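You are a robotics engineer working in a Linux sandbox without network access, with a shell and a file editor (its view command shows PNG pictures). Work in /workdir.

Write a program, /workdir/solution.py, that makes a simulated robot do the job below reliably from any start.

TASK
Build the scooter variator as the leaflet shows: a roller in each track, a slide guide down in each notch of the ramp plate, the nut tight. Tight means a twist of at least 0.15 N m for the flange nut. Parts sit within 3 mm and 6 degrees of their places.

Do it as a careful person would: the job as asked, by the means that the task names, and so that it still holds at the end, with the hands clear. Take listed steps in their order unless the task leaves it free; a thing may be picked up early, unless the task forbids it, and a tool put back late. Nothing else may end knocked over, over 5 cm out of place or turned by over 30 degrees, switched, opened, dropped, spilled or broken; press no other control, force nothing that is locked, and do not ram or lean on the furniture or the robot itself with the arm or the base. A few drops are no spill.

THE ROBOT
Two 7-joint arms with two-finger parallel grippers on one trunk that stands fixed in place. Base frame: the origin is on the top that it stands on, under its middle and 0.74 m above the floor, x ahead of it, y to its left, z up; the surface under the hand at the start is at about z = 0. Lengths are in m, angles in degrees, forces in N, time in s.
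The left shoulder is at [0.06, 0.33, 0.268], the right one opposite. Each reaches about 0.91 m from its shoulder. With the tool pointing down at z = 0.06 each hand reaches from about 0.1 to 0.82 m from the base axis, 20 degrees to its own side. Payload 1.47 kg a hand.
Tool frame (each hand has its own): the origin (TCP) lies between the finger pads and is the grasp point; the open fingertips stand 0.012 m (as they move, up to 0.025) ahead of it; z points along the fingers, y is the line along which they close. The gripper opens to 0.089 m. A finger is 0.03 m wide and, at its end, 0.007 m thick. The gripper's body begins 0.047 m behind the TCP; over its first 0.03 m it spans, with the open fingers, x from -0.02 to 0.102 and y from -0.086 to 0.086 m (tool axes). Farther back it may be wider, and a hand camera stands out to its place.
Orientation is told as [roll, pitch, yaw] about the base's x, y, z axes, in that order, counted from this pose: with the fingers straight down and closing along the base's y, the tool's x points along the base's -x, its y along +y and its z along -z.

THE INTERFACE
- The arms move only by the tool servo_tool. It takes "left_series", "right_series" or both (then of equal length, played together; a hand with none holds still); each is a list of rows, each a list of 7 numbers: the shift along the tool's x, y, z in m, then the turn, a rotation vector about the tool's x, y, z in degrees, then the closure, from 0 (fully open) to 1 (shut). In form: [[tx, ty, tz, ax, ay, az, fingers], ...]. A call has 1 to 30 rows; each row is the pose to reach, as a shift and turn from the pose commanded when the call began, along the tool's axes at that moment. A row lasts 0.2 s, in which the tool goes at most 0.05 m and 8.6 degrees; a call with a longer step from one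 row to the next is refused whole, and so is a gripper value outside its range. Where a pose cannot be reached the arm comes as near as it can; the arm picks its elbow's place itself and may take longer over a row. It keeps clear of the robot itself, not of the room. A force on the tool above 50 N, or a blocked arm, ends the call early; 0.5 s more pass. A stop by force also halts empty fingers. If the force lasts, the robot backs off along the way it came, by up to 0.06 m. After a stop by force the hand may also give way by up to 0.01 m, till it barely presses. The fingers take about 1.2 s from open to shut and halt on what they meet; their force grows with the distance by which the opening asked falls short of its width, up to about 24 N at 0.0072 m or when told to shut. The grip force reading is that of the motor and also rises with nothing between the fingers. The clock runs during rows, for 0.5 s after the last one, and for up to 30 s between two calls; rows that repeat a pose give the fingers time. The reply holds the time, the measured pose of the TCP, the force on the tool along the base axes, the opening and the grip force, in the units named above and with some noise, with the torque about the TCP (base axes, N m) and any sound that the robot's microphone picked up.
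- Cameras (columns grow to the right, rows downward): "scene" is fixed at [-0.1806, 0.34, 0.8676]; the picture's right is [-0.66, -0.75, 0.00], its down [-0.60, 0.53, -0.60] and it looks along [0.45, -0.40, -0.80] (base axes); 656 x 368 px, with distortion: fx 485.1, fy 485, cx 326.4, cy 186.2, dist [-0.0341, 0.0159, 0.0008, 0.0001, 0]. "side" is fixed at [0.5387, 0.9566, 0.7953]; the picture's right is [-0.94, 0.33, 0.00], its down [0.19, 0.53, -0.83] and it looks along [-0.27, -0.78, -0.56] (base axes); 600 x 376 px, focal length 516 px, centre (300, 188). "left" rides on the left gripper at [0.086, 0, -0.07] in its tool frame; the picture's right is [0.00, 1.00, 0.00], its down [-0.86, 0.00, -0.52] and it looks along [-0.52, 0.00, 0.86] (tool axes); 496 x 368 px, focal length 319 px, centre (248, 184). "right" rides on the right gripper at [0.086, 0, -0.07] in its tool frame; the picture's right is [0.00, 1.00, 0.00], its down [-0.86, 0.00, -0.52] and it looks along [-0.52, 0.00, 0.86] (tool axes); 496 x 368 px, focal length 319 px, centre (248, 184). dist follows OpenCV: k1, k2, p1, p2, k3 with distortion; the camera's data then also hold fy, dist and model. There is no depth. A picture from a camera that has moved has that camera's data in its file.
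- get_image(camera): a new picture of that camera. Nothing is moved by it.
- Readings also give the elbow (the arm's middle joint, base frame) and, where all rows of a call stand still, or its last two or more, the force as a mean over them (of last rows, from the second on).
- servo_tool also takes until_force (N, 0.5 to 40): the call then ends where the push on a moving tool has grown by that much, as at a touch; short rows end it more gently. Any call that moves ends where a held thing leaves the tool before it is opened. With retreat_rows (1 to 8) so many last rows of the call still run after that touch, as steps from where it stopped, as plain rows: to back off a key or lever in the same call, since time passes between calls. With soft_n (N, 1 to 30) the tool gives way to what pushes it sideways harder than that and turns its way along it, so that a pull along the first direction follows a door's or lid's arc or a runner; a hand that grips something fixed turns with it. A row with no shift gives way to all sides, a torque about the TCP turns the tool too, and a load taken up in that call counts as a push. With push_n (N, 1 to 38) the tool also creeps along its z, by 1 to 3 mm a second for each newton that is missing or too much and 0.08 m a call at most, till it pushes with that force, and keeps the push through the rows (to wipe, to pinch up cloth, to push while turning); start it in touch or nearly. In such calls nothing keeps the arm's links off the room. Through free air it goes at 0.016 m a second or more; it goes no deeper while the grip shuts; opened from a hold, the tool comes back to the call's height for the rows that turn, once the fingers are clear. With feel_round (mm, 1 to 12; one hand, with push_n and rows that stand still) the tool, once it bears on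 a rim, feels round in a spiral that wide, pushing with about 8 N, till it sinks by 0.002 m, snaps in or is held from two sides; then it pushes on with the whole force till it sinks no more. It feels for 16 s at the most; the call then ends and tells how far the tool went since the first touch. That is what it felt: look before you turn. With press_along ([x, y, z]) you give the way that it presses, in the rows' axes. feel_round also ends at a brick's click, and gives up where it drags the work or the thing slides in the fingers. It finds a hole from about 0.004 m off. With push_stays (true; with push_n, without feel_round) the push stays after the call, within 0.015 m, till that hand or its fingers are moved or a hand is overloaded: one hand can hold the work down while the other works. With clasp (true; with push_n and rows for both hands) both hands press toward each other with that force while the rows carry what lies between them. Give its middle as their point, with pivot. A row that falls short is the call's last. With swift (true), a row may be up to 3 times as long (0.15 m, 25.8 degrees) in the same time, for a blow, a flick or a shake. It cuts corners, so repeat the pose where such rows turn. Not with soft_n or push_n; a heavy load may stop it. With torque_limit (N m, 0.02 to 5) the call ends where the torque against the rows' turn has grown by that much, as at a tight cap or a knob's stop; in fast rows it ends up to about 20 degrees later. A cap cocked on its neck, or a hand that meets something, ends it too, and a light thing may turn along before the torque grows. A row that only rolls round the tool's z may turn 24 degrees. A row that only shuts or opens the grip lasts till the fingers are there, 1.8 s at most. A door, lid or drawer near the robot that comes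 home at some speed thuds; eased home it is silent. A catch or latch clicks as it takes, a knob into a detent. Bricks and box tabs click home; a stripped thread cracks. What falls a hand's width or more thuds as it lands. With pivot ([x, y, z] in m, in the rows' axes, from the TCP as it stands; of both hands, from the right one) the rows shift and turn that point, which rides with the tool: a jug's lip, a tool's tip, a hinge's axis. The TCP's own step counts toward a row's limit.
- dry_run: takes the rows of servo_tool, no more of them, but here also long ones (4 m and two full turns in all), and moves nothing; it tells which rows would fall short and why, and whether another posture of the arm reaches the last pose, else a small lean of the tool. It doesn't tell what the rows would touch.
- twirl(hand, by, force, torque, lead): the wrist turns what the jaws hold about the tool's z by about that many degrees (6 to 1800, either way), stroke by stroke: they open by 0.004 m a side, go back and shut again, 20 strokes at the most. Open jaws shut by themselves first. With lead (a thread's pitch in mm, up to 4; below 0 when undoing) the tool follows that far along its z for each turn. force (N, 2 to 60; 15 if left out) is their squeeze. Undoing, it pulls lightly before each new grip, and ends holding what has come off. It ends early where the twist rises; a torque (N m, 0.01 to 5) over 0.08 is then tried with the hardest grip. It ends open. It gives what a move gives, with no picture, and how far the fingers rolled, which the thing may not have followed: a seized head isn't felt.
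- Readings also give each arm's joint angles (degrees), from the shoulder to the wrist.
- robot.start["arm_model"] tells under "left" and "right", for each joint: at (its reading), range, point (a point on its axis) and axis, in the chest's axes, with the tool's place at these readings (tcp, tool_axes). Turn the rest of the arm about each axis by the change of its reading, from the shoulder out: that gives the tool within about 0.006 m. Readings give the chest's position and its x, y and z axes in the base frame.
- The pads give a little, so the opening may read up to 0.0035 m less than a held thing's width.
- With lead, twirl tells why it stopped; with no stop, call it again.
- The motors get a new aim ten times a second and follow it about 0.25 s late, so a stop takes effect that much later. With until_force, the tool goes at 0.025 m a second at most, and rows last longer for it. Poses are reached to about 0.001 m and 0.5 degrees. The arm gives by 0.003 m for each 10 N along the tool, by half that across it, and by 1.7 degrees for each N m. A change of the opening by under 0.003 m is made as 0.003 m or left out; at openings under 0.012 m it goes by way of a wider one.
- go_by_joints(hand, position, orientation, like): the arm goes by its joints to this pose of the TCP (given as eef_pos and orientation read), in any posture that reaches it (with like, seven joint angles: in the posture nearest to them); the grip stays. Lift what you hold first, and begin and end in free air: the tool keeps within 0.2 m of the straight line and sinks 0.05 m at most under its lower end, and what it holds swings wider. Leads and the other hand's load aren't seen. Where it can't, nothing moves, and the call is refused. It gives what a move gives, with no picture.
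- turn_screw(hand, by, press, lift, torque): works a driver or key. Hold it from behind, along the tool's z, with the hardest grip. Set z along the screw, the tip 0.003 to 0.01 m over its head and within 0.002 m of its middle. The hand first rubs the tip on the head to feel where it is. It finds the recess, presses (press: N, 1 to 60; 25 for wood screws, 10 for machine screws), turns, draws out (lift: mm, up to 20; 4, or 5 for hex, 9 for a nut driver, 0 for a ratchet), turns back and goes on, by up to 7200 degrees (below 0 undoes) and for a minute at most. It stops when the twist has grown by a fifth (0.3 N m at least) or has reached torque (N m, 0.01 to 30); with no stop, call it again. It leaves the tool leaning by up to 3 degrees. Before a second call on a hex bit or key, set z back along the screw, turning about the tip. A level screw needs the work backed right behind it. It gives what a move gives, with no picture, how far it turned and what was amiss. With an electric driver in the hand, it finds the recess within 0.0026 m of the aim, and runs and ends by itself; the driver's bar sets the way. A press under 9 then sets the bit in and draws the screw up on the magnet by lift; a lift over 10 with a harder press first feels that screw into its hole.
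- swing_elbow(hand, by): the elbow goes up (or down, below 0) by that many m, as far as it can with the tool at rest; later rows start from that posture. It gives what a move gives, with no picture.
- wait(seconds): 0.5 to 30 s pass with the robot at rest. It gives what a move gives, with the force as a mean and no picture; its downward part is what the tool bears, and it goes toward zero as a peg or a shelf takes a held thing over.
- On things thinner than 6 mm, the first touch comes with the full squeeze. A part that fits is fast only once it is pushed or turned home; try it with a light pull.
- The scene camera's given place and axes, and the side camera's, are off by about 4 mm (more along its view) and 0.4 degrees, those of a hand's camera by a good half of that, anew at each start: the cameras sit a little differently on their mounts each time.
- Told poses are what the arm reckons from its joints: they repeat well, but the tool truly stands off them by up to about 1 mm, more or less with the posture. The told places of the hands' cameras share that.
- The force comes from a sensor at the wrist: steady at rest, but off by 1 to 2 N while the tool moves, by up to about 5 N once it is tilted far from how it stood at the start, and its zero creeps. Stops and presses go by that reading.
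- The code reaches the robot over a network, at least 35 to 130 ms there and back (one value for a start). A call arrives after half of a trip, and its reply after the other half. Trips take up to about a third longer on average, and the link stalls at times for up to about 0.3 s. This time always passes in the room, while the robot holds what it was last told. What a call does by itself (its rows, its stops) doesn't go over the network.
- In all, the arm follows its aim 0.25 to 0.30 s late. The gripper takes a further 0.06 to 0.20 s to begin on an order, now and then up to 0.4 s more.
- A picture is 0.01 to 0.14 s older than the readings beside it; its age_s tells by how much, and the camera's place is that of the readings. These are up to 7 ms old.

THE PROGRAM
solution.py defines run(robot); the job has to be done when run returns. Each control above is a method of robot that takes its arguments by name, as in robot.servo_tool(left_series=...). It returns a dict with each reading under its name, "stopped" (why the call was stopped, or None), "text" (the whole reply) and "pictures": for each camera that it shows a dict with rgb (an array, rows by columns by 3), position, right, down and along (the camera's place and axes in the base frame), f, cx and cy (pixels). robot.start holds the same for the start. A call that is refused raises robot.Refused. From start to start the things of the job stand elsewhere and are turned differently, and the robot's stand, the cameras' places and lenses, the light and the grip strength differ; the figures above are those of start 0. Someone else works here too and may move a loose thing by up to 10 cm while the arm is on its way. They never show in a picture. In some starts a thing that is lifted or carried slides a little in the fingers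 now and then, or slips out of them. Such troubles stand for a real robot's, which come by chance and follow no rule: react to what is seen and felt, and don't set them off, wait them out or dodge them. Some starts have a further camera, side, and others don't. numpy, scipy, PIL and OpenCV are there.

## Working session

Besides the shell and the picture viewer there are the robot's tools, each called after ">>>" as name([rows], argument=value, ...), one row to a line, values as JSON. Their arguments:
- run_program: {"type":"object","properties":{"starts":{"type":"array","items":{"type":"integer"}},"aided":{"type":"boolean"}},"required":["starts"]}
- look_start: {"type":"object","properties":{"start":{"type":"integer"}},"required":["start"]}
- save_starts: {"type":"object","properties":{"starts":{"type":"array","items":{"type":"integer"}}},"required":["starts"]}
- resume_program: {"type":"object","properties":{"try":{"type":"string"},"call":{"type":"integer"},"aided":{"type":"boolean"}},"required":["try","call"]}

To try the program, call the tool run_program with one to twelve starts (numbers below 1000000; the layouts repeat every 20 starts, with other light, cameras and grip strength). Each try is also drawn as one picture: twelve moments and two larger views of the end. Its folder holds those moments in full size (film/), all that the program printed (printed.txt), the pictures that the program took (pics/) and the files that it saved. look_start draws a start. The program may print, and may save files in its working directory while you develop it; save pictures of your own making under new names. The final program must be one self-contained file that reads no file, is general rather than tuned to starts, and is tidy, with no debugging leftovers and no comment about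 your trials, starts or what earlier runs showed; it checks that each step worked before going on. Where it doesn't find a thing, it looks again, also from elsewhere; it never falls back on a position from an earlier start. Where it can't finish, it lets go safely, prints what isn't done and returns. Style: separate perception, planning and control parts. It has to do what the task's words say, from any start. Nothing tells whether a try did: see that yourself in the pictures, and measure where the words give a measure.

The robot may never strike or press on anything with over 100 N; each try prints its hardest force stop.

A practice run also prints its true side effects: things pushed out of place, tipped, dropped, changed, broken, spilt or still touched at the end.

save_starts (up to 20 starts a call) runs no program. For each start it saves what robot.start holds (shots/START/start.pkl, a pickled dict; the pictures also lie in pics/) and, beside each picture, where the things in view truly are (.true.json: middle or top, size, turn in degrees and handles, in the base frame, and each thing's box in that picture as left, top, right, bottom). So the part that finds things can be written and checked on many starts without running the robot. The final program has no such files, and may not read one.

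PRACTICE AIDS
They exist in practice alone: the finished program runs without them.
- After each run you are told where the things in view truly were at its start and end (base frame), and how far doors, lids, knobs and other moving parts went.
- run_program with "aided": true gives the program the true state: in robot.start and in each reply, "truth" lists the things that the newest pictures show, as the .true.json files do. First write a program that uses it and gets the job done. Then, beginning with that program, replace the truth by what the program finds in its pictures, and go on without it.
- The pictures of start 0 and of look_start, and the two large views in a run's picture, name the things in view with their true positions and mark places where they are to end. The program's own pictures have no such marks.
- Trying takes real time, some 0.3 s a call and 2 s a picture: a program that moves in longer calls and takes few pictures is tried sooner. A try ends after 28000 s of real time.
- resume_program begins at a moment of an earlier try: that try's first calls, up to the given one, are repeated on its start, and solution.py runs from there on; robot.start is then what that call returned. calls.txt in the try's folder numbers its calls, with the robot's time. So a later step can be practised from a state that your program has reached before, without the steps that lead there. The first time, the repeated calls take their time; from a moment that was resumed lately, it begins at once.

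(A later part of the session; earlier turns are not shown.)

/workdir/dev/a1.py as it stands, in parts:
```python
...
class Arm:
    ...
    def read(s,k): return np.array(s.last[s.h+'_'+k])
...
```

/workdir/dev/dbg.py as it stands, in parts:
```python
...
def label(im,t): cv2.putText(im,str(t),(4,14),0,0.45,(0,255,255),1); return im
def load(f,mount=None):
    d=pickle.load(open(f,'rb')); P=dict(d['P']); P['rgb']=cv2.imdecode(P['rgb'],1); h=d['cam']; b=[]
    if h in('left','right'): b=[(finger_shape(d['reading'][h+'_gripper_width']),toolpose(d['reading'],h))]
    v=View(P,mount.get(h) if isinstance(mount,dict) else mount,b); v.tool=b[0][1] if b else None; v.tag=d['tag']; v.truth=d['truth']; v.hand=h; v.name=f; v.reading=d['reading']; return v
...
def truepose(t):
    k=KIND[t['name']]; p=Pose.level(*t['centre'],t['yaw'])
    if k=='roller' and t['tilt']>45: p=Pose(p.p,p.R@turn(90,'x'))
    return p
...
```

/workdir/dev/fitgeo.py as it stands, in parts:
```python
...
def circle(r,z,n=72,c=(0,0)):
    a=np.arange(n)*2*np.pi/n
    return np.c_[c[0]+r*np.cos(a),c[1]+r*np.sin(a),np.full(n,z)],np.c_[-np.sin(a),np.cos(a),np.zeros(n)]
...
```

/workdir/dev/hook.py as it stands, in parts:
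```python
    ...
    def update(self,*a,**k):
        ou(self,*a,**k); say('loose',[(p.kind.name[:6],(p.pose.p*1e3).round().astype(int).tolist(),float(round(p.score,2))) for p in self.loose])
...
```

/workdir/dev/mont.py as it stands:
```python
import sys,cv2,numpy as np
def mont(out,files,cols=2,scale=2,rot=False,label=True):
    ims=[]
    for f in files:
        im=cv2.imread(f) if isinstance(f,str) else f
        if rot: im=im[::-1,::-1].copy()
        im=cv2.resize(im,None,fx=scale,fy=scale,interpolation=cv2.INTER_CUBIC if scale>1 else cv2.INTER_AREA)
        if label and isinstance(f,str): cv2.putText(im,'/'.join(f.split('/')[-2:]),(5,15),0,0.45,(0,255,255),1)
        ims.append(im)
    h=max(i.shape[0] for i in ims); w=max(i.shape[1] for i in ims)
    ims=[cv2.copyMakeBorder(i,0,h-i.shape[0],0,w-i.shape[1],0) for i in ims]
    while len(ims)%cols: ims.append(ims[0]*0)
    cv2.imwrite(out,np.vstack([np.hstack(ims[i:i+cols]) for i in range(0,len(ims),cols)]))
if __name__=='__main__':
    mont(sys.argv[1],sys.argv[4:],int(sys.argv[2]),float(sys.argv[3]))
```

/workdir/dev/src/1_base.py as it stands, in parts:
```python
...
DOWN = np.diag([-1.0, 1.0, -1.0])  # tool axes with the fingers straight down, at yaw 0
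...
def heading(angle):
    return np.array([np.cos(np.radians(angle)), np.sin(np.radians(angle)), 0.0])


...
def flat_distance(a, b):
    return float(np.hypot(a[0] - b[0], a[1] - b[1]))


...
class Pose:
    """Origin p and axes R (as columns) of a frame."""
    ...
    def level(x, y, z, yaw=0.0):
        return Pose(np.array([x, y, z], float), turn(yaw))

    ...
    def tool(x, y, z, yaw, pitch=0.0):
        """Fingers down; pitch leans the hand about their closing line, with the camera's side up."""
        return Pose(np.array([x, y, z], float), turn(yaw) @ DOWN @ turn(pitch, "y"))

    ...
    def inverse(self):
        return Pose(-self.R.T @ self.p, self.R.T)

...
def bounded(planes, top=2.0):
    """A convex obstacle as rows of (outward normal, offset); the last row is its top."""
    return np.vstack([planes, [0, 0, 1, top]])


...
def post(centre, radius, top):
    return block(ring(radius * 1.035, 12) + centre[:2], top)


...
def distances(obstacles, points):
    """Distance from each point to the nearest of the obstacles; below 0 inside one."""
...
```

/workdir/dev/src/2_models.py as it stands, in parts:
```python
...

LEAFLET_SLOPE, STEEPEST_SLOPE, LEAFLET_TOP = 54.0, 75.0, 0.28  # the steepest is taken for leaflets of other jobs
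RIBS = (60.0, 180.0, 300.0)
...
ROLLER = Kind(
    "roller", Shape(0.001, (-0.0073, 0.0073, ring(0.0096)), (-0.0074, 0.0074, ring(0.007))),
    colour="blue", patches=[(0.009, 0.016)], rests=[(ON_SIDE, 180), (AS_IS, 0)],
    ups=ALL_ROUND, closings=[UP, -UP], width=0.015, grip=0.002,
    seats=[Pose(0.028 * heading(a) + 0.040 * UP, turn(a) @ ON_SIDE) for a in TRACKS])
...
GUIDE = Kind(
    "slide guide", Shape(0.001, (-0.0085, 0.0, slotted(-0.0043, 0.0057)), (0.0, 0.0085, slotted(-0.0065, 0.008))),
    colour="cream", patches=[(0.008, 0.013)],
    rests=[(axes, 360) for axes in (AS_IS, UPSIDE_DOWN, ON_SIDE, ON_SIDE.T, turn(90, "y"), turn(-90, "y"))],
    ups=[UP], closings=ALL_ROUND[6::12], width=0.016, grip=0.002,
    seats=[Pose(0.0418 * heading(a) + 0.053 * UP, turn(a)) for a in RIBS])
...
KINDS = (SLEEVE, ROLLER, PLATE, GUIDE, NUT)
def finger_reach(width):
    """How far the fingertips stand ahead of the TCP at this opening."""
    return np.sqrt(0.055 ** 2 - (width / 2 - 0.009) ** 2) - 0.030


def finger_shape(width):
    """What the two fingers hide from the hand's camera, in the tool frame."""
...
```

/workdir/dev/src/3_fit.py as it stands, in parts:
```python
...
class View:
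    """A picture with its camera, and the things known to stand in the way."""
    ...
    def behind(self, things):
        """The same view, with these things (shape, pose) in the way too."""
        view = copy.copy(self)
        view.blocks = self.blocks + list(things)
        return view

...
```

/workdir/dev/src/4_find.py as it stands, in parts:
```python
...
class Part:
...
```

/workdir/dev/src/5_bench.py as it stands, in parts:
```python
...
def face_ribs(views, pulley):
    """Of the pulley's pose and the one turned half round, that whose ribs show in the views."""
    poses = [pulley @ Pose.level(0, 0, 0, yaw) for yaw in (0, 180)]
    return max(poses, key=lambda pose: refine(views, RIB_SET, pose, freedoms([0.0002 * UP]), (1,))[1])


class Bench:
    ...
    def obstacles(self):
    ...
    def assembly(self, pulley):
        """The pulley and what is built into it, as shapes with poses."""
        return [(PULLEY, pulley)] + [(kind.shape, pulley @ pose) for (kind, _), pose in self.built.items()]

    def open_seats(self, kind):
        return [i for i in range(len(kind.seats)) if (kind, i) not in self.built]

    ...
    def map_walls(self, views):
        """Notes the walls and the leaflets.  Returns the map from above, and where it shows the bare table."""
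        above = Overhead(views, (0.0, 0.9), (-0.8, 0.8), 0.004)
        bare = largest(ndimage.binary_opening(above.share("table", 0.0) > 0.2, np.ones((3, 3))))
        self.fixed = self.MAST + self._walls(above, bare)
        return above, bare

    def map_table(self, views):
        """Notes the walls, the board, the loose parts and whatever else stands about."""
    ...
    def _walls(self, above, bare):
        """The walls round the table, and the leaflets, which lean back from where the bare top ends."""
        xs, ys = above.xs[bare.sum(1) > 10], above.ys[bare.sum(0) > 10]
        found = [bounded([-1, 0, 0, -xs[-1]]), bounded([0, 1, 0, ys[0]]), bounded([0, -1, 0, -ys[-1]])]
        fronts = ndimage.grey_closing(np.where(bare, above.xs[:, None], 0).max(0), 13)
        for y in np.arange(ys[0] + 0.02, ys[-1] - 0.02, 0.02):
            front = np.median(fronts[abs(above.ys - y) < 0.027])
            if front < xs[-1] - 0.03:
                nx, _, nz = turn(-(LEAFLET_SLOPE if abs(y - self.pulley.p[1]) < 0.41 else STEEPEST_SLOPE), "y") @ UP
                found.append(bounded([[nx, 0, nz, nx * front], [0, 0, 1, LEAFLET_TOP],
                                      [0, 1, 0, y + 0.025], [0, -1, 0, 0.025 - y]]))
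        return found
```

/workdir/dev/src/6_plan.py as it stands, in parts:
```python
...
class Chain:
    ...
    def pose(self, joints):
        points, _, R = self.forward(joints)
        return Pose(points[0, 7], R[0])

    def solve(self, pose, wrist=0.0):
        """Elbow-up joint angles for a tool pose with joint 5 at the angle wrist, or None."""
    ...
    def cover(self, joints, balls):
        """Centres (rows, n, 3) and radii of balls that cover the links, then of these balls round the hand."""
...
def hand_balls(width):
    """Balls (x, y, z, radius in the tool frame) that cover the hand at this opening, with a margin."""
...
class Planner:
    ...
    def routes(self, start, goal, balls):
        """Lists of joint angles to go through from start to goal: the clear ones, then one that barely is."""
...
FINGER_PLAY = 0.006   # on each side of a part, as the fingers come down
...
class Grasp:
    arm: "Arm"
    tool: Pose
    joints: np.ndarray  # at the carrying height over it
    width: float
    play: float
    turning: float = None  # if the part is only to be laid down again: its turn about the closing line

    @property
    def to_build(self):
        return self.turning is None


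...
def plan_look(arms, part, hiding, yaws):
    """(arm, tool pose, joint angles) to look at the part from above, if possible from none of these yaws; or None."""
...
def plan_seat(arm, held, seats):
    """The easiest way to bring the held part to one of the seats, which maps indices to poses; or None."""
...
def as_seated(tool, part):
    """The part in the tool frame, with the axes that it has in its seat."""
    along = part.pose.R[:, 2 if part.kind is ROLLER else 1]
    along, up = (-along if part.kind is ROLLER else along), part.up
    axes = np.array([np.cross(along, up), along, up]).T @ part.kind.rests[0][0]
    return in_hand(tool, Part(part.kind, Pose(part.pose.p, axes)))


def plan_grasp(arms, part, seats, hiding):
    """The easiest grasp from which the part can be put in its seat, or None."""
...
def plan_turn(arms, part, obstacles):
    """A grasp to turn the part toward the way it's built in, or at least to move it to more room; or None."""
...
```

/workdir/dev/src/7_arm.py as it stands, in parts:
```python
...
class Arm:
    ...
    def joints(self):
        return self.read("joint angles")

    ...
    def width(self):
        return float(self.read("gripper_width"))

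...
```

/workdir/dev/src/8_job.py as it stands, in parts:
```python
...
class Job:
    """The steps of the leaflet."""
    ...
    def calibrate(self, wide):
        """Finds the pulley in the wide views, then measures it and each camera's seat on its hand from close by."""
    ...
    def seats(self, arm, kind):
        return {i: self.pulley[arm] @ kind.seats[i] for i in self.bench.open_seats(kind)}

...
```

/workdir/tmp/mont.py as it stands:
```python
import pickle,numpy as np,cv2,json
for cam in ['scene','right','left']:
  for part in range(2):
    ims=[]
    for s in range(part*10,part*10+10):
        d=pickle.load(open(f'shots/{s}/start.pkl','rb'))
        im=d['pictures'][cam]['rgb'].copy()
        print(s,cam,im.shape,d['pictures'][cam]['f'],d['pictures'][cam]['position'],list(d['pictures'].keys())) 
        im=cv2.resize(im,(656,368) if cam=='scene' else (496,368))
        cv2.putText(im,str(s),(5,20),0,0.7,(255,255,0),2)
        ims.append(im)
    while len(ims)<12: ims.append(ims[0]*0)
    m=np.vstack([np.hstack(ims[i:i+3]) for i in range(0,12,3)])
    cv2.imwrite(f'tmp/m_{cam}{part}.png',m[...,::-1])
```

View /workdir/tmp/m.png

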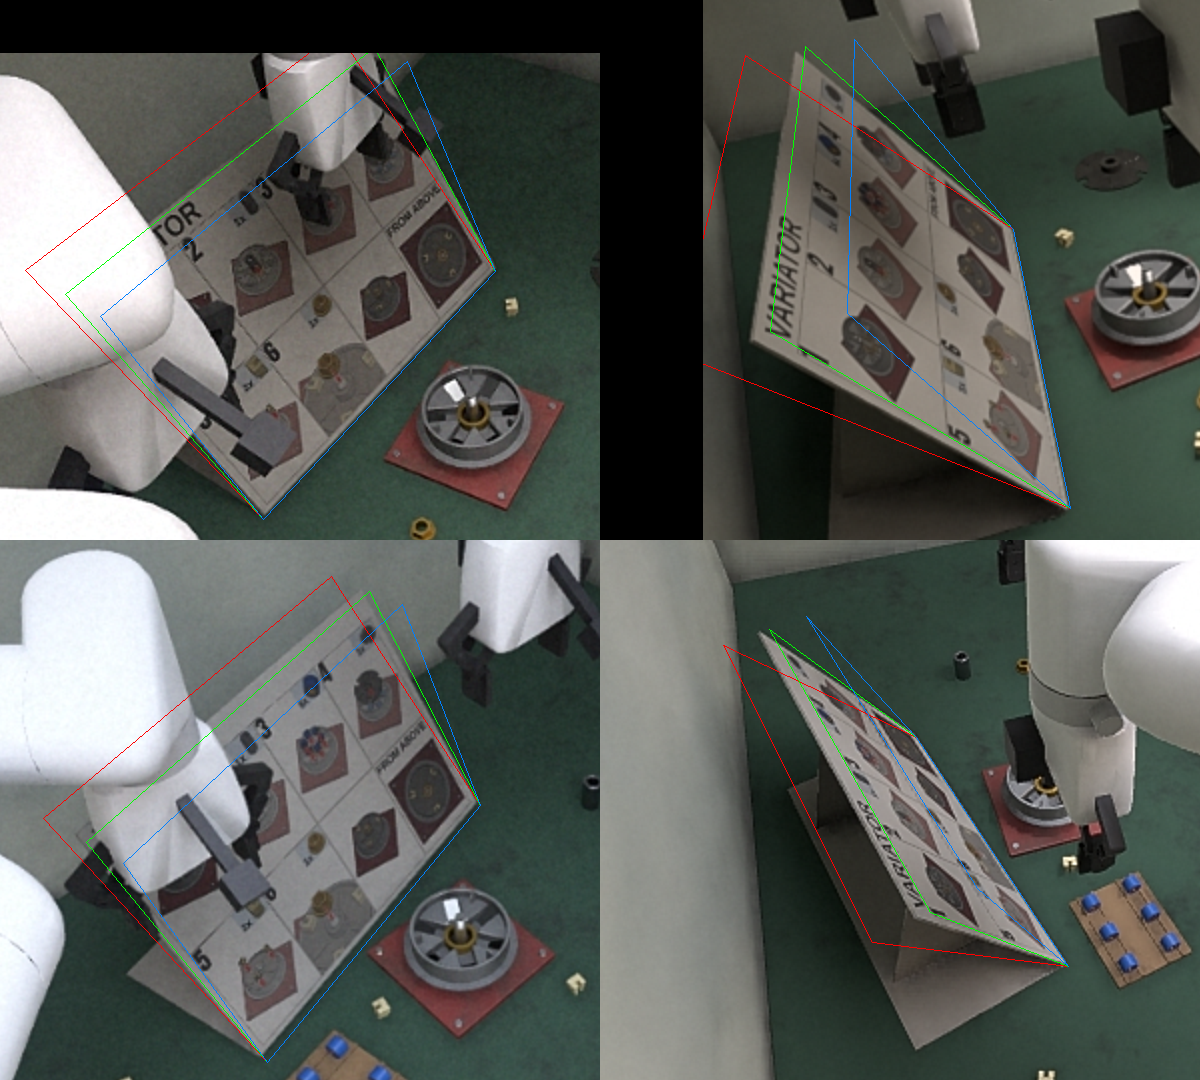

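```bash
cd /workdir && sed -n '/^def bounded/,/^def hull/p' dev/src/*.py | head -70; grep -n "^def distances" -A14 dev/src/*.py; grep -n "^class View" -A25 dev/src/*.py; cat runs/045_start119/pics/019_right.json; nproc
```

```text
def bounded(planes, top=2.0):
    """A convex obstacle as rows of (outward normal, offset); the last row is its top."""
    return np.vstack([planes, [0, 0, 1, top]])


def block(outline, top):
    """An upright obstacle; the outline runs anticlockwise."""
    sides = np.roll(outline, -1, 0) - outline
    normals = sides[:, ::-1] * [1, -1] / np.linalg.norm(sides, axis=1, keepdims=True)
    return bounded(np.c_[normals, np.zeros(len(sides)), (normals * outline).sum(1)], top)


def post(centre, radius, top):
    return block(ring(radius * 1.035, 12) + centre[:2], top)


def placed(outline, pose):
    return outline @ turn(pose.yaw)[:2, :2].T + pose.p[:2]


def hull(points):
dev/src/1_base.py:137:def distances(obstacles, points):
dev/src/1_base.py-138-    """Distance from each point to the nearest of the obstacles; below 0 inside one."""
dev/src/1_base.py-139-    planes = np.vstack([obstacle[:-1] for obstacle in obstacles])
dev/src/1_base.py-140-    firsts = np.cumsum([0] + [len(obstacle) - 1 for obstacle in obstacles[:-1]])
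dev/src/1_base.py-141-    beside = np.maximum.reduceat(points @ planes[:, :3].T - planes[:, 3], firsts, axis=-1)
dev/src/1_base.py-142-    above = points[..., 2:] - [obstacle[-1, 3] for obstacle in obstacles]
dev/src/1_base.py-143-    return np.where((beside > 0) & (above > 0), np.hypot(beside, above), np.maximum(beside, above)).min(-1)
dev/src/1_base.py-144-
dev/src/1_base.py-145-
dev/src/1_base.py-146-def gap(obstacles, centres, radii):
dev/src/1_base.py-147-    """The least distance between the balls and the obstacles; below 0 where they overlap."""
dev/src/1_base.py-148-    return float(np.min(distances(obstacles, centres) - radii))
dev/src/1_base.py-149-
dev/src/1_base.py-150-
dev/src/1_base.py-151-class Shape:
dev/src/3_fit.py:36:class View:
dev/src/3_fit.py-37-    """A picture with its camera, and the things known to stand in the way."""
dev/src/3_fit.py-38-
dev/src/3_fit.py-39-    def __init__(self, picture, mount=None, blocks=()):
dev/src/3_fit.py-40-        self.rgb = np.ascontiguousarray(picture["rgb"])
dev/src/3_fit.py-41-        self.focal, self.centre = picture["f"], np.array([picture["cx"], picture["cy"]]) - 0.5
dev/src/3_fit.py-42-        if picture.get("dist") is not None:
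dev/src/3_fit.py-43-            lens = np.array([[self.focal, 0, self.centre[0]], [0, picture["fy"], self.centre[1]], [0, 0, 1]])
dev/src/3_fit.py-44-            plain = lens.copy()
dev/src/3_fit.py-45-            plain[1, 1] = self.focal
dev/src/3_fit.py-46-            self.rgb = cv2.undistort(self.rgb, lens, np.array(picture["dist"], float), None, plain)
dev/src/3_fit.py-47-        axes = np.array([picture["right"], picture["down"], picture["along"]], float).T
dev/src/3_fit.py-48-        self.told = Pose(np.array(picture["position"], float), Rotation.from_matrix(axes).as_matrix())
dev/src/3_fit.py-49-        self.camera = self.told @ mount if mount else self.told
dev/src/3_fit.py-50-        self.blocks = list(blocks)
dev/src/3_fit.py-51-        self.size = np.array(self.rgb.shape[1::-1])
dev/src/3_fit.py-52-        self.colours, self.gradients = colour_masks(self.rgb), gradient_products(self.rgb)
dev/src/3_fit.py-53-
dev/src/3_fit.py-54-    def behind(self, things):
dev/src/3_fit.py-55-        """The same view, with these things (shape, pose) in the way too."""
dev/src/3_fit.py-56-        view = copy.copy(self)
dev/src/3_fit.py-57-        view.blocks = self.blocks + list(things)
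dev/src/3_fit.py-58-        return view
dev/src/3_fit.py-59-
dev/src/3_fit.py-60-    def project(self, points):
dev/src/3_fit.py-61-        local = self.camera.inward(points)
{"position": [0.2432, -0.1392, 0.3889], "right": [-0.0008, 1.0, -0.0022], "down": [0.8572, 0.0018, 0.515], "along": [0.515, -0.0014, -0.8572], "f": 319.1, "cx": 248.0, "cy": 184.0, "age_s": 0.044}2
```

```bash
cd /workdir && cat > dev/leafeval.py <<'E'
exec(open('/workdir/dev/dbg.py').read())
import json
def picjob(d):
    n=int(d.split('start')[-1]); st=pickle.load(open(f'/workdir/shots/{n%20}/start.pkl','rb'))
    job=Job(types.SimpleNamespace(start=st,Refused=KeyError))
    fs=[f[:-4] for f in sorted(glob.glob(d+'/pics/*.png')) if '/000_' not in f][:16]
    wide={}
    cf='/workdir/tmp/pc_'+os.path.basename(d)+'.pkl'; c=pickle.load(open(cf,'rb')) if os.path.exists(cf) else {}
    for a in job.arms:
        eye=a.pose.inverse()@View(st['pictures'][a.hand]).told; V=[]
        for f in fs:
            if f.endswith(a.hand):
                P=json.load(open(f+'.json')); P['rgb']=cv2.imread(f+'.png')[...,::-1]
                v=View(P); v.tool=v.told@eye.inverse(); v.blocks=[(finger_shape(0.0888),v.tool)]; V.append(v)
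        close=[v for v in V if v.tool.p[2]<0.2][:4]; wide[a]=[v for v in V if v.tool.p[2]>0.2]
        if a.hand not in c:
            P,s,M=calibrate(close,Pose.level(*np.mean([v.tool.p[:2] for v in close],0),0,0)); P=face_ribs(close,P); c[a.hand]=(P.p,P.R,M.p,M.R)
        job.pulley[a]=job.bench.pulley=Pose(*c[a.hand][:2]); a.mount=Pose(*c[a.hand][2:])
        for v in wide[a]: v.camera=v.told@a.mount
        s=a.chain.side; a.aim=a.chain.home
        a.reading=dict(st); a.reading.update({a.hand+'_joint angles':a.chain.solve(a.aim),a.hand+'_eef_pos':a.aim.p,a.hand+'_orientation':[0,0,-110*s],a.hand+'_gripper_width':0.03})
    pickle.dump(c,open(cf,'wb'))
    job.views=sum(wide.values(),[])
    T={}
    for f in glob.glob(f'/workdir/shots/{n%20}/pics/*.true.json'):
        j=json.load(open(f))
        for t in (j if isinstance(j,list) else j['things']): T[t['name'],tuple(t['centre'])]=t
    job.truth=list(T.values())
    return job
def leafpts(t):
    a=np.radians(t['yaw']); ex=np.array([np.cos(a),np.sin(a),0]); ey=np.array([-np.sin(a),np.cos(a),0]); c0=np.array(t['centre'])*[1,1,0]; w,d,h=t['size']
    return np.array([c0+u*w/2*ex-d/2*ey+v*(ey*0.1485+[0,0,h]) for u in np.linspace(-1,1,43) for v in np.linspace(0,1,27)])
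D=sorted(glob.glob('/workdir/runs/04[345]_*'),key=lambda d:d[-3:])
if __name__=='__main__':
    for d in D:
        job=picjob(d); job.bench.map_walls([v.behind(job.bench.assembly(job.bench.pulley)) for v in job.views])
        t=[t for t in job.truth if t['name']=='leaflet' and abs(t['centre'][1])<0.3][0]; P=leafpts(t); g=distances(job.bench.fixed,P)
        print(d[-3:],t['yaw'],'sticks out by (mm) low/mid/high',[int(1e3*g[(P[:,2]>=a)&(P[:,2]<a+0.09)].max()) for a in (0,0.09,0.18)],P[g.argmax()].round(3),flush=True)
E
python3 dev/leafeval.py
```

```text
100 -90.0 sticks out by (mm) low/mid/high [12, 25, 37] [ 0.618 -0.155  0.265]
101 -90.0 sticks out by (mm) low/mid/high [11, 23, 36] [0.648 0.07  0.265]
102 -90.0 sticks out by (mm) low/mid/high [8, 21, 33] [0.623 0.095 0.265]
103 -96.0 sticks out by (mm) low/mid/high [12, 25, 37] [ 0.638 -0.321  0.265]
104 -90.0 sticks out by (mm) low/mid/high [9, 22, 34] [0.578 0.112 0.265]
105 -90.0 sticks out by (mm) low/mid/high [8, 20, 32] [0.676 0.2   0.265]
106 -88.0 sticks out by (mm) low/mid/high [9, 22, 34] [0.646 0.212 0.265]
107 -93.0 sticks out by (mm) low/mid/high [11, 23, 36] [ 0.66  -0.275  0.265]
108 -89.0 sticks out by (mm) low/mid/high [13, 25, 37] [ 0.682 -0.297  0.265]
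109 -90.0 sticks out by (mm) low/mid/high [12, 21, 33] [0.679 0.078 0.265]
110 -90.0 sticks out by (mm) low/mid/high [11, 23, 36] [ 0.68  -0.281  0.265]
111 -90.0 sticks out by (mm) low/mid/high [11, 23, 36] [0.676 0.    0.265]
112 -76.0 sticks out by (mm) low/mid/high [19, 33, 46] [0.551 0.261 0.265]
113 -87.0 sticks out by (mm) low/mid/high [12, 25, 37] [0.61  0.267 0.265]
114 -94.0 sticks out by (mm) low/mid/high [13, 25, 38] [ 0.653 -0.242  0.265]
115 -86.0 sticks out by (mm) low/mid/high [12, 25, 37] [0.63  0.172 0.265]
116 -87.0 sticks out by (mm) low/mid/high [11, 23, 36] [0.652 0.294 0.265]
117 -87.0 sticks out by (mm) low/mid/high [12, 24, 36] [0.659 0.21  0.265]
118 -92.0 sticks out by (mm) low/mid/high [13, 25, 37] [ 0.654 -0.126  0.265]
119 -99.0 sticks out by (mm) low/mid/high [15, 28, 41] [ 0.542 -0.362  0.265]
```

```bash
cd /workdir && python3 - <<'E'
import re
f='dev/src/2_models.py'; s=open(f).read()
old=s[s.index('LEAFLET_SLOPE'):]; old=old[:old.index('\n')]
s=s.replace(old,'''LEAFLET_SLOPE, STEEPEST_SLOPE, LEAFLET_TOP = 63.0, 75.0, 0.28  # the steepest is taken for leaflets of other jobs
LEAFLET_FLARE = 10.0  # how far the side edges of a leaflet that stands askew may lean outward''')
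open(f,'w').write(s)
f='dev/src/5_bench.py'; s=open(f).read()
s=s.replace('''        for y in np.arange(ys[0] + 0.02, ys[-1] - 0.02, 0.02):
''','''        out, down = heading(-LEAFLET_FLARE)[:2]
        for y in np.arange(ys[0] + 0.02, ys[-1] - 0.02, 0.02):
''')
s=s.replace('''                found.append(bounded([[nx, 0, nz, nx * front], [0, 0, 1, LEAFLET_TOP],
                                      [0, 1, 0, y + 0.025], [0, -1, 0, 0.025 - y]]))''','''                sides = [[0, side * out, down, (side * y + 0.025) * out] for side in (1, -1)]
                found.append(bounded([[nx, 0, nz, nx * front], [0, 0, 1, LEAFLET_TOP], *sides]))''')
open(f,'w').write(s)
E
sed -n 1,12p dev/src/2_models.py; tail -16 dev/src/5_bench.py; python3 dev/leafeval.py
```

```text
# ---- The things of the job.  Loose parts have their origin at their middle. ------------

LEAFLET_SLOPE, STEEPEST_SLOPE, LEAFLET_TOP = 63.0, 75.0, 0.28  # the steepest is taken for leaflets of other jobs
LEAFLET_FLARE = 10.0  # how far the side edges of a leaflet that stands askew may lean outward
RIBS = (60.0, 180.0, 300.0)
TRACKS = tuple(30.0 + 60.0 * i for i in range(6))


def slotted(back, half_width):
    """Outline of a slide guide, with its slot toward +x."""
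        order = np.argsort(np.linalg.norm(spots - near, axis=1) + 6 * (cramped - room))
        return spots[order[room[order] > 0.055]]

    def _walls(self, above, bare):
        """The walls round the table, and the leaflets, which lean back from where the bare top ends."""
        xs, ys = above.xs[bare.sum(1) > 10], above.ys[bare.sum(0) > 10]
        found = [bounded([-1, 0, 0, -xs[-1]]), bounded([0, 1, 0, ys[0]]), bounded([0, -1, 0, -ys[-1]])]
        fronts = ndimage.grey_closing(np.where(bare, above.xs[:, None], 0).max(0), 13)
        out, down = heading(-LEAFLET_FLARE)[:2]
        for y in np.arange(ys[0] + 0.02, ys[-1] - 0.02, 0.02):
            front = np.median(fronts[abs(above.ys - y) < 0.027])
            if front < xs[-1] - 0.03:
                nx, _, nz = turn(-(LEAFLET_SLOPE if abs(y - self.pulley.p[1]) < 0.41 else STEEPEST_SLOPE), "y") @ UP
                sides = [[0, side * out, down, (side * y + 0.025) * out] for side in (1, -1)]
                found.append(bounded([[nx, 0, nz, nx * front], [0, 0, 1, LEAFLET_TOP], *sides]))
        return found
100 -90.0 sticks out by (mm) low/mid/high [2, -1, -6] [0.469 0.015 0.   ]
101 -90.0 sticks out by (mm) low/mid/high [0, -3, -7] [0.499 0.07  0.   ]
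102 -90.0 sticks out by (mm) low/mid/high [5, -6, -10] [0.474 0.095 0.   ]
103 -96.0 sticks out by (mm) low/mid/high [1, -2, -6] [ 0.49  -0.306  0.   ]
104 -90.0 sticks out by (mm) low/mid/high [-1, -5, -9] [0.43  0.112 0.   ]
105 -90.0 sticks out by (mm) low/mid/high [-3, -7, -11] [0.528 0.2   0.   ]
106 -88.0 sticks out by (mm) low/mid/high [0, -5, -9] [0.503 0.047 0.   ]
107 -93.0 sticks out by (mm) low/mid/high [0, -3, -7] [ 0.512 -0.268  0.   ]
108 -89.0 sticks out by (mm) low/mid/high [2, -1, -6] [ 0.533 -0.26   0.   ]
109 -90.0 sticks out by (mm) low/mid/high [1, -2, -10] [ 0.53  -0.002  0.   ]
110 -90.0 sticks out by (mm) low/mid/high [0, -3, -7] [ 0.532 -0.241  0.   ]
111 -90.0 sticks out by (mm) low/mid/high [0, -3, -7] [0.528 0.04  0.   ]
112 -76.0 sticks out by (mm) low/mid/high [8, 5, 2] [0.407 0.225 0.   ]
113 -87.0 sticks out by (mm) low/mid/high [2, -1, -6] [0.462 0.26  0.   ]
114 -94.0 sticks out by (mm) low/mid/high [2, -1, -5] [ 0.505 -0.232  0.   ]
115 -86.0 sticks out by (mm) low/mid/high [1, -2, -6] [0.482 0.162 0.   ]
116 -87.0 sticks out by (mm) low/mid/high [0, -3, -7] [0.504 0.287 0.   ]
117 -87.0 sticks out by (mm) low/mid/high [1, -2, -6] [0.511 0.203 0.   ]
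118 -92.0 sticks out by (mm) low/mid/high [2, -1, -5] [ 0.505 -0.121  0.   ]
119 -99.0 sticks out by (mm) low/mid/high [4, 1, -2] [ 0.395 -0.338  0.   ]
```

```bash
cd /workdir && cat > tmp/lf2.py <<'E'
__name__='x'
exec(open('/workdir/dev/leafeval.py').read())
from scipy.spatial import cKDTree
half=int(sys.argv[1])
for d in D[half::2]:
    job=picjob(d); B=job.bench; B.map_table(job.views)
    t=[t for t in job.truth if t['name']=='leaflet' and abs(t['centre'][1])<0.3][0]; tree=cKDTree(leafpts(t))
    hiding=[post(B.pulley.p,0.056,0.06)]; out=[]
    def setq(a,q):
        p=a.chain.pose(q); a.aim=p
        a.reading.update({a.hand+'_joint angles':q,a.hand+'_eef_pos':p.p,a.hand+'_orientation':Rotation.from_matrix(p.R@DOWN).as_euler('xyz',degrees=True)})
    def go(a,q):
        r=next(a.planner.routes(a.joints,q,a.hand_balls()),None)
        if r is None: setq(a,q); return -999
        path=[a.joints]+r; S=np.vstack([np.linspace(x,y,40) for x,y in zip(path,path[1:])])
        c,rad=a.chain.cover(S,a.hand_balls()); setq(a,q)
        return int(1e3*(tree.query(c)[0]-rad).min())
    for kind in KINDS:
        for part in [p for p in B.loose if p.kind is kind]:
            B.loose.remove(part)
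            tt=min((t for t in job.truth if KD.get(KIND.get(t['name'])) is kind),key=lambda t:flat_distance(np.array(t['centre']),part.pose.p),default=None)
            if tt and flat_distance(np.array(tt['centre']),part.pose.p)<0.02 and kind is not ROLLER: part=Part(kind,truepose(tt))
            g=plan_grasp(job.arms,part,{a:job.seats(a,kind) for a in job.arms},hiding)
            if g is None: out.append(f'{kind.name}:NOGRASP{part.pose.p.round(3)} lean {part.lean:.0f}'); B.built[kind,B.open_seats(kind)[0]]=kind.seats[B.open_seats(kind)[0]]; continue
            a=g.arm; m=[go(a.partner,a.partner.chain.solve(a.partner.chain.home))]
            L=plan_look([a],part,hiding,[g.tool.yaw]); m.append(go(a,L[2]) if L else -998); m.append(go(a,g.joints))
            a.held=as_seated(g.tool,part); s=plan_seat(a,a.held,job.seats(a,kind)); m.append(go(a,s.joints)); a.held=None
            B.built[kind,s.index]=kind.seats[s.index]
            out.append(f"{kind.name.split()[-1][:2]}{'*' if abs(g.joints[4])>90 else ''}{'h' if g.play<FINGER_PLAY else ''}:{min(m)}")
    print(d[-3:],' '.join(out),flush=True)
E
(OMP_NUM_THREADS=1 python3 tmp/lf2.py 0 > tmp/lf0.txt 2>&1 &  OMP_NUM_THREADS=1 python3 tmp/lf2.py 1 > tmp/lf1.txt 2>&1; wait); sort tmp/lf0.txt tmp/lf1.txt
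```

```text
                          frozen, match_args, kw_only, slots,
                          frozen, match_args, kw_only, slots,
                          weakref_slot)
                          weakref_slot)
                 ^^^^^^^^^^^^
                 ^^^^^^^^^^^^
                 _is_kw_only))):
                 _is_kw_only))):
         ^^^^^^^^^^^^^^^^^^^^^^^^^^^^^^^^^^^^^^^^
         ^^^^^^^^^^^^^^^^^^^^^^^^^^^^^^^^^^^^^^^^
        ~~~~~~~~^^^^^^^^^^^^^^^^^^^^^^^^^^^^^^^^^^^^^^^^^^^^^
        ~~~~~~~~^^^^^^^^^^^^^^^^^^^^^^^^^^^^^^^^^^^^^^^^^^^^^
     ^^^^^^^^^
     ^^^^^^^^^
    @dataclass
    @dataclass
    and _is_type(type, cls, dataclasses, dataclasses.KW_ONLY,
    and _is_type(type, cls, dataclasses, dataclasses.KW_ONLY,
    exec(open('/workdir/dev/leafeval.py').read())
    exec(open('/workdir/dev/leafeval.py').read())
    ns = sys.modules.get(cls.__module__).__dict__
    ns = sys.modules.get(cls.__module__).__dict__
    return _process_class(cls, init, repr, eq, order, unsafe_hash,
    return _process_class(cls, init, repr, eq, order, unsafe_hash,
    return wrap(cls)
    return wrap(cls)
    ~~~~^^^^^^^^^^^^^^^^^^^^^^^^^^^^^^^^^^^^^^^^^
    ~~~~^^^^^^^^^^^^^^^^^^^^^^^^^^^^^^^^^^^^^^^^^
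  File "/workdir/dev/src/6_plan.py", line 156, in <module>
  File "/workdir/dev/src/6_plan.py", line 156, in <module>
  File "/workdir/tmp/lf2.py", line 2, in <module>
  File "/workdir/tmp/lf2.py", line 2, in <module>
  File "<string>", line 1, in <module>
  File "<string>", line 1, in <module>
  File "<string>", line 5, in <module>
  File "<string>", line 5, in <module>
AttributeError: 'NoneType' object has no attribute '__dict__'. Did you mean: '__dir__'?
AttributeError: 'NoneType' object has no attribute '__dict__'. Did you mean: '__dir__'?
Traceback (most recent call last):
Traceback (most recent call last):
```

```bash
cd /workdir && grep -n ': "[A-Z]' dev/src/*.py; sed -i 's/    arm: "Arm"/    arm: object/' dev/src/6_plan.py
(OMP_NUM_THREADS=1 python3 tmp/lf2.py 0 > tmp/lf0.txt 2>&1 &  OMP_NUM_THREADS=1 python3 tmp/lf2.py 1 > tmp/lf1.txt 2>&1; wait); cat tmp/lf0.txt tmp/lf1.txt
```

```text
dev/src/6_plan.py:158:    arm: "Arm"
100 sl:142 ro:121 ro:122 ro*:104 ro:119 ro:120 ro:141 pl:142 gu:72 gu:117 gu:64 nu:41
102 sl*:68 ro:143 ro:125 ro:126 ro:84 ro:92 ro:100 pl:62 gu:58 gu*:148 gu:148 nu:61
104 sl:20 ro:121 ro:109 ro:69 ro:71 ro:118 ro:73 pl*:60 gu*:93 gu:152 gu:90 nu:42
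106 sl*:126 ro:35 ro:55 ro:104 ro:67 ro:78 ro:82 pl:123 gu:91 gu*:33 gu:122 nu:125
108 sl:161 ro:161 ro:128 ro:130 ro:122 ro:131 ro:165 pl*:89 gu:57 gu:31 gu:153 nu:148
110 sl:153 ro:117 ro:144 ro:132 ro:131 ro:122 ro:167 pl:117 gu:137 gu:26 guh:37 nu:141
112 sl:90 ro:42 ro:62 ro:33 ro:42 ro:102 ro:87 pl:92 gu:46 slide guide:NOGRASP[0.469 0.347 0.009] lean 0 gu:40 nu:42
114 sl:102 ro:144 ro*:95 ro:151 ro:151 ro:160 ro:156 pl:89 gu:126 gu:21 gu:45 nu:137
116 sl:143 ro:90 ro:109 ro:133 ro:118 ro:118 ro:116 pl:117 slide guide:NOGRASP[0.475 0.202 0.009] lean 0 gu:136 gu:144 nu:137
118 sl:138 ro*:130 ro*:98 ro*:151 roller:NOGRASP[0.164 0.269 0.016] lean 1 ro*:93 ro:114 pl:90 gu:96 slide guide:NOGRASP[0.488 0.353 0.009] lean 0 gu:40 nu:119
101 sl:31 ro:79 ro:109 ro:77 ro:90 ro:105 ro:93 pl*:101 gu:127 gu:104 gu:126 nu:45
103 sl*:135 ro:161 ro:140 ro*:99 ro:117 ro:117 ro:155 pl:118 gu:131 gu:62 guh:110 nu:136
105 sl:109 ro*:123 ro:129 ro:128 ro:113 ro:158 ro:164 pl:149 gu:26 gu:29 gu:87 nu:146
107 sl:150 ro*:129 ro:154 ro:195 ro:124 ro:122 ro:157 pl:104 gu:92 gu:32 gu:60 nu:117
109 sl:173 ro:105 ro:98 ro:131 ro:109 ro:131 ro:153 pl*:81 gu:51 gu:153 gu:26 nu:48
111 sl:38 ro:117 ro:111 ro:154 ro:110 ro:128 ro:161 pl:122 gu:23 gu:151 gu:130 nu:146
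113 sl:58 ro:125 ro:116 ro*:48 ro*:112 ro*:46 ro:156 pl:142 slide guide:NOGRASP[0.561 0.368 0.009] lean 0 gu:66 gu:144 nu:99
115 sl:145 ro:80 ro:103 ro:85 ro:97 ro:137 ro:100 pl*:48 gu:70 gu:66 slide guide:NOGRASP[0.124 0.005 0.009] lean 0 nu:77
117 sl:172 ro:55 ro:63 ro:113 ro:70 ro:105 ro:111 pl:144 guh:24 gu:145 gu:57 nu:143
119 sl:124 ro:124 ro:80 ro:80 ro:96 ro:100 ro:101 pl*:50 gu:59 gu:56 gu:102 nu:119
```

```bash
cd /workdir && cat > tmp/lf3.py <<'E'
__name__='x'
exec(open('/workdir/dev/leafeval.py').read())
for n,kind,p in ((112,GUIDE,(.469,.347)),(116,GUIDE,(.475,.202)),(118,GUIDE,(.488,.353)),(113,GUIDE,(.561,.368)),(115,GUIDE,(.124,.005)),(118,ROLLER,(.164,.269)),(110,GUIDE,(.496,-.046)),(110,GUIDE,(.497,-.149)),(105,GUIDE,(.501,.062)),(117,GUIDE,(.482,.067))):
    d=[d for d in D if d.endswith(str(n))][0]; job=picjob(d); B=job.bench
    for LEAFLET_SLOPE,LEAFLET_FLARE in ((54,0),(61,6),(63,10)):
        B.map_table(job.views); hiding=[post(B.pulley.p,0.056,0.06)]
        part=min(B.loose,key=lambda q:flat_distance(q.pose.p,np.array([*p,0]))); B.loose.remove(part)
        if kind is GUIDE: part=Part(kind,truepose(min(job.truth,key=lambda t:flat_distance(np.array(t['centre']),part.pose.p))))
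        g=plan_grasp(job.arms,part,{a:job.seats(a,kind) for a in job.arms},hiding)
        t=None if g else plan_turn(job.arms,part,B.obstacles())
        print(n,kind.name,LEAFLET_SLOPE,'grasp' if g else 'none', t and (t.arm.hand,round(t.tool.yaw),t.tool.R[2,2].round(2),t.play,t.width.round(4)),flush=True)
E
python3 tmp/lf3.py
```

```text
112 slide guide 54 grasp None
112 slide guide 61 grasp None
112 slide guide 63 none ('left', -200, np.float64(-0.94), 0.006, np.float64(0.013))
116 slide guide 54 grasp None
116 slide guide 61 grasp None
116 slide guide 63 none ('left', 11, np.float64(-1.0), 0.006, np.float64(0.013))
118 slide guide 54 grasp None
118 slide guide 61 grasp None
118 slide guide 63 none ('left', -264, np.float64(-1.0), 0.006, np.float64(0.013))
113 slide guide 54 grasp None
113 slide guide 61 none ('left', -48, np.float64(-0.94), 0.006, np.float64(0.016))
113 slide guide 63 none ('left', -45, np.float64(-0.94), 0.002, np.float64(0.0167))
115 slide guide 54 none ('right', -203, np.float64(-0.94), 0.006, np.float64(0.013))
115 slide guide 61 none ('right', -203, np.float64(-0.94), 0.006, np.float64(0.013))
115 slide guide 63 none ('right', -203, np.float64(-0.94), 0.006, np.float64(0.013))
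118 roller 54 none ('left', 14, np.float64(-0.94), 0.006, np.float64(0.0149))
118 roller 61 none ('left', 14, np.float64(-0.94), 0.006, np.float64(0.0149))
118 roller 63 none ('left', 14, np.float64(-0.94), 0.006, np.float64(0.0149))
110 slide guide 54 grasp None
110 slide guide 61 grasp None
110 slide guide 63 grasp None
110 slide guide 54 grasp None
110 slide guide 61 grasp None
110 slide guide 63 grasp None
105 slide guide 54 grasp None
105 slide guide 61 grasp None
105 slide guide 63 grasp None
117 slide guide 54 grasp None
117 slide guide 61 grasp None
117 slide guide 63 grasp None
```

```bash
cd /workdir && cat > tmp/lf4.py <<'E'
__name__='x'
exec(open('/workdir/dev/leafeval.py').read())
from scipy.spatial import cKDTree
ims=[]
for n,p in ((112,(.469,.347)),(116,(.475,.202)),(118,(.488,.353)),(113,(.561,.368))):
    d=[d for d in D if d.endswith(str(n))][0]; job=picjob(d); B=job.bench
    LEAFLET_SLOPE,LEAFLET_FLARE=61,6
    above,bare=B.map_walls(job.views); B.map_table(job.views)
    im=cv2.cvtColor((bare*200).astype(np.uint8),cv2.COLOR_GRAY2BGR)
    L=np.vstack([leafpts(t) for t in job.truth if t['name']=='leaflet']); tree=cKDTree(L)
    for q in L[L[:,2]==0]:
        i,j=int(q[0]/.004),int((q[1]+.8)/.004)
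        if j<im.shape[1]: im[i,j]=(0,0,255)
    cv2.circle(im,(int((p[1]+.8)/.004),int(p[0]/.004)),3,(0,255,0),-1)
    ims.append(label(cv2.resize(im[::-1,::-1],None,fx=2,fy=2,interpolation=0),n))
    part=min(B.loose,key=lambda q:flat_distance(q.pose.p,np.array([*p,0]))); B.loose.remove(part); kind=GUIDE
    part=Part(kind,truepose(min(job.truth,key=lambda t:flat_distance(np.array(t['centre']),part.pose.p))))
    a=job.arms[0]
    for closing in kind.closings:
        y,z=part.pose.R@closing,-part.up
        tool=Pose(part.pose.p-z*(kind.grip+finger_reach(kind.width)),np.array([np.cross(y,z),y,z]).T)
        q=a.chain.solve(tool)
        if q is None: print(n,tool.yaw,'no ik'); continue
        c,r=a.chain.cover(q,hand_balls(kind.width+0.012)); g=distances(B.fixed,c[0])-r; k=g[1:].argmin()+1
        print(n,round(tool.yaw),'model',g[k].round(4),c[0,k],r[k],'true',(tree.query(c[0])[0]-r).min().round(4),'seat',bool(plan_seat(a,as_seated(tool,part),job.seats(a,kind))))
mont('tmp/m.png',ims,2,1)
E
python3 tmp/lf4.py; grep -n "^GUIDE" -A6 dev/src/2_models.py
```

```text
112 -110 model 0.0035 [0.4553 0.3094 0.171 ] 0.045 true 0.0291 seat True
112 70 model 0.0007 [0.4396 0.2662 0.114 ] 0.034 true 0.0031 seat True
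116 -259 model -0.0026 [0.5221 0.2112 0.0892] 0.03 true 0.0014 seat True
116 -79 model -0.0026 [0.5221 0.2112 0.0892] 0.03 true 0.0014 seat True
118 -174 model 0.0068 [0.5735 0.362  0.114 ] 0.034 true 0.0316 seat True
118 6.000000000000014 no ik
113 -228 model -0.0309 [0.6185 0.3041 0.114 ] 0.034 true 0.0391 seat True
113 -48 model -0.0139 [0.5878 0.3383 0.171 ] 0.045 true 0.0329 seat True
75:GUIDE = Kind(
76-    "slide guide", Shape(0.001, (-0.0085, 0.0, slotted(-0.0043, 0.0057)), (0.0, 0.0085, slotted(-0.0065, 0.008))),
77-    colour="cream", patches=[(0.008, 0.013)],
78-    rests=[(axes, 360) for axes in (AS_IS, UPSIDE_DOWN, ON_SIDE, ON_SIDE.T, turn(90, "y"), turn(-90, "y"))],
79-    ups=[UP], closings=ALL_ROUND[6::12], width=0.016, grip=0.002,
80-    seats=[Pose(0.0418 * heading(a) + 0.053 * UP, turn(a)) for a in RIBS])
81-NUT = Kind(
```

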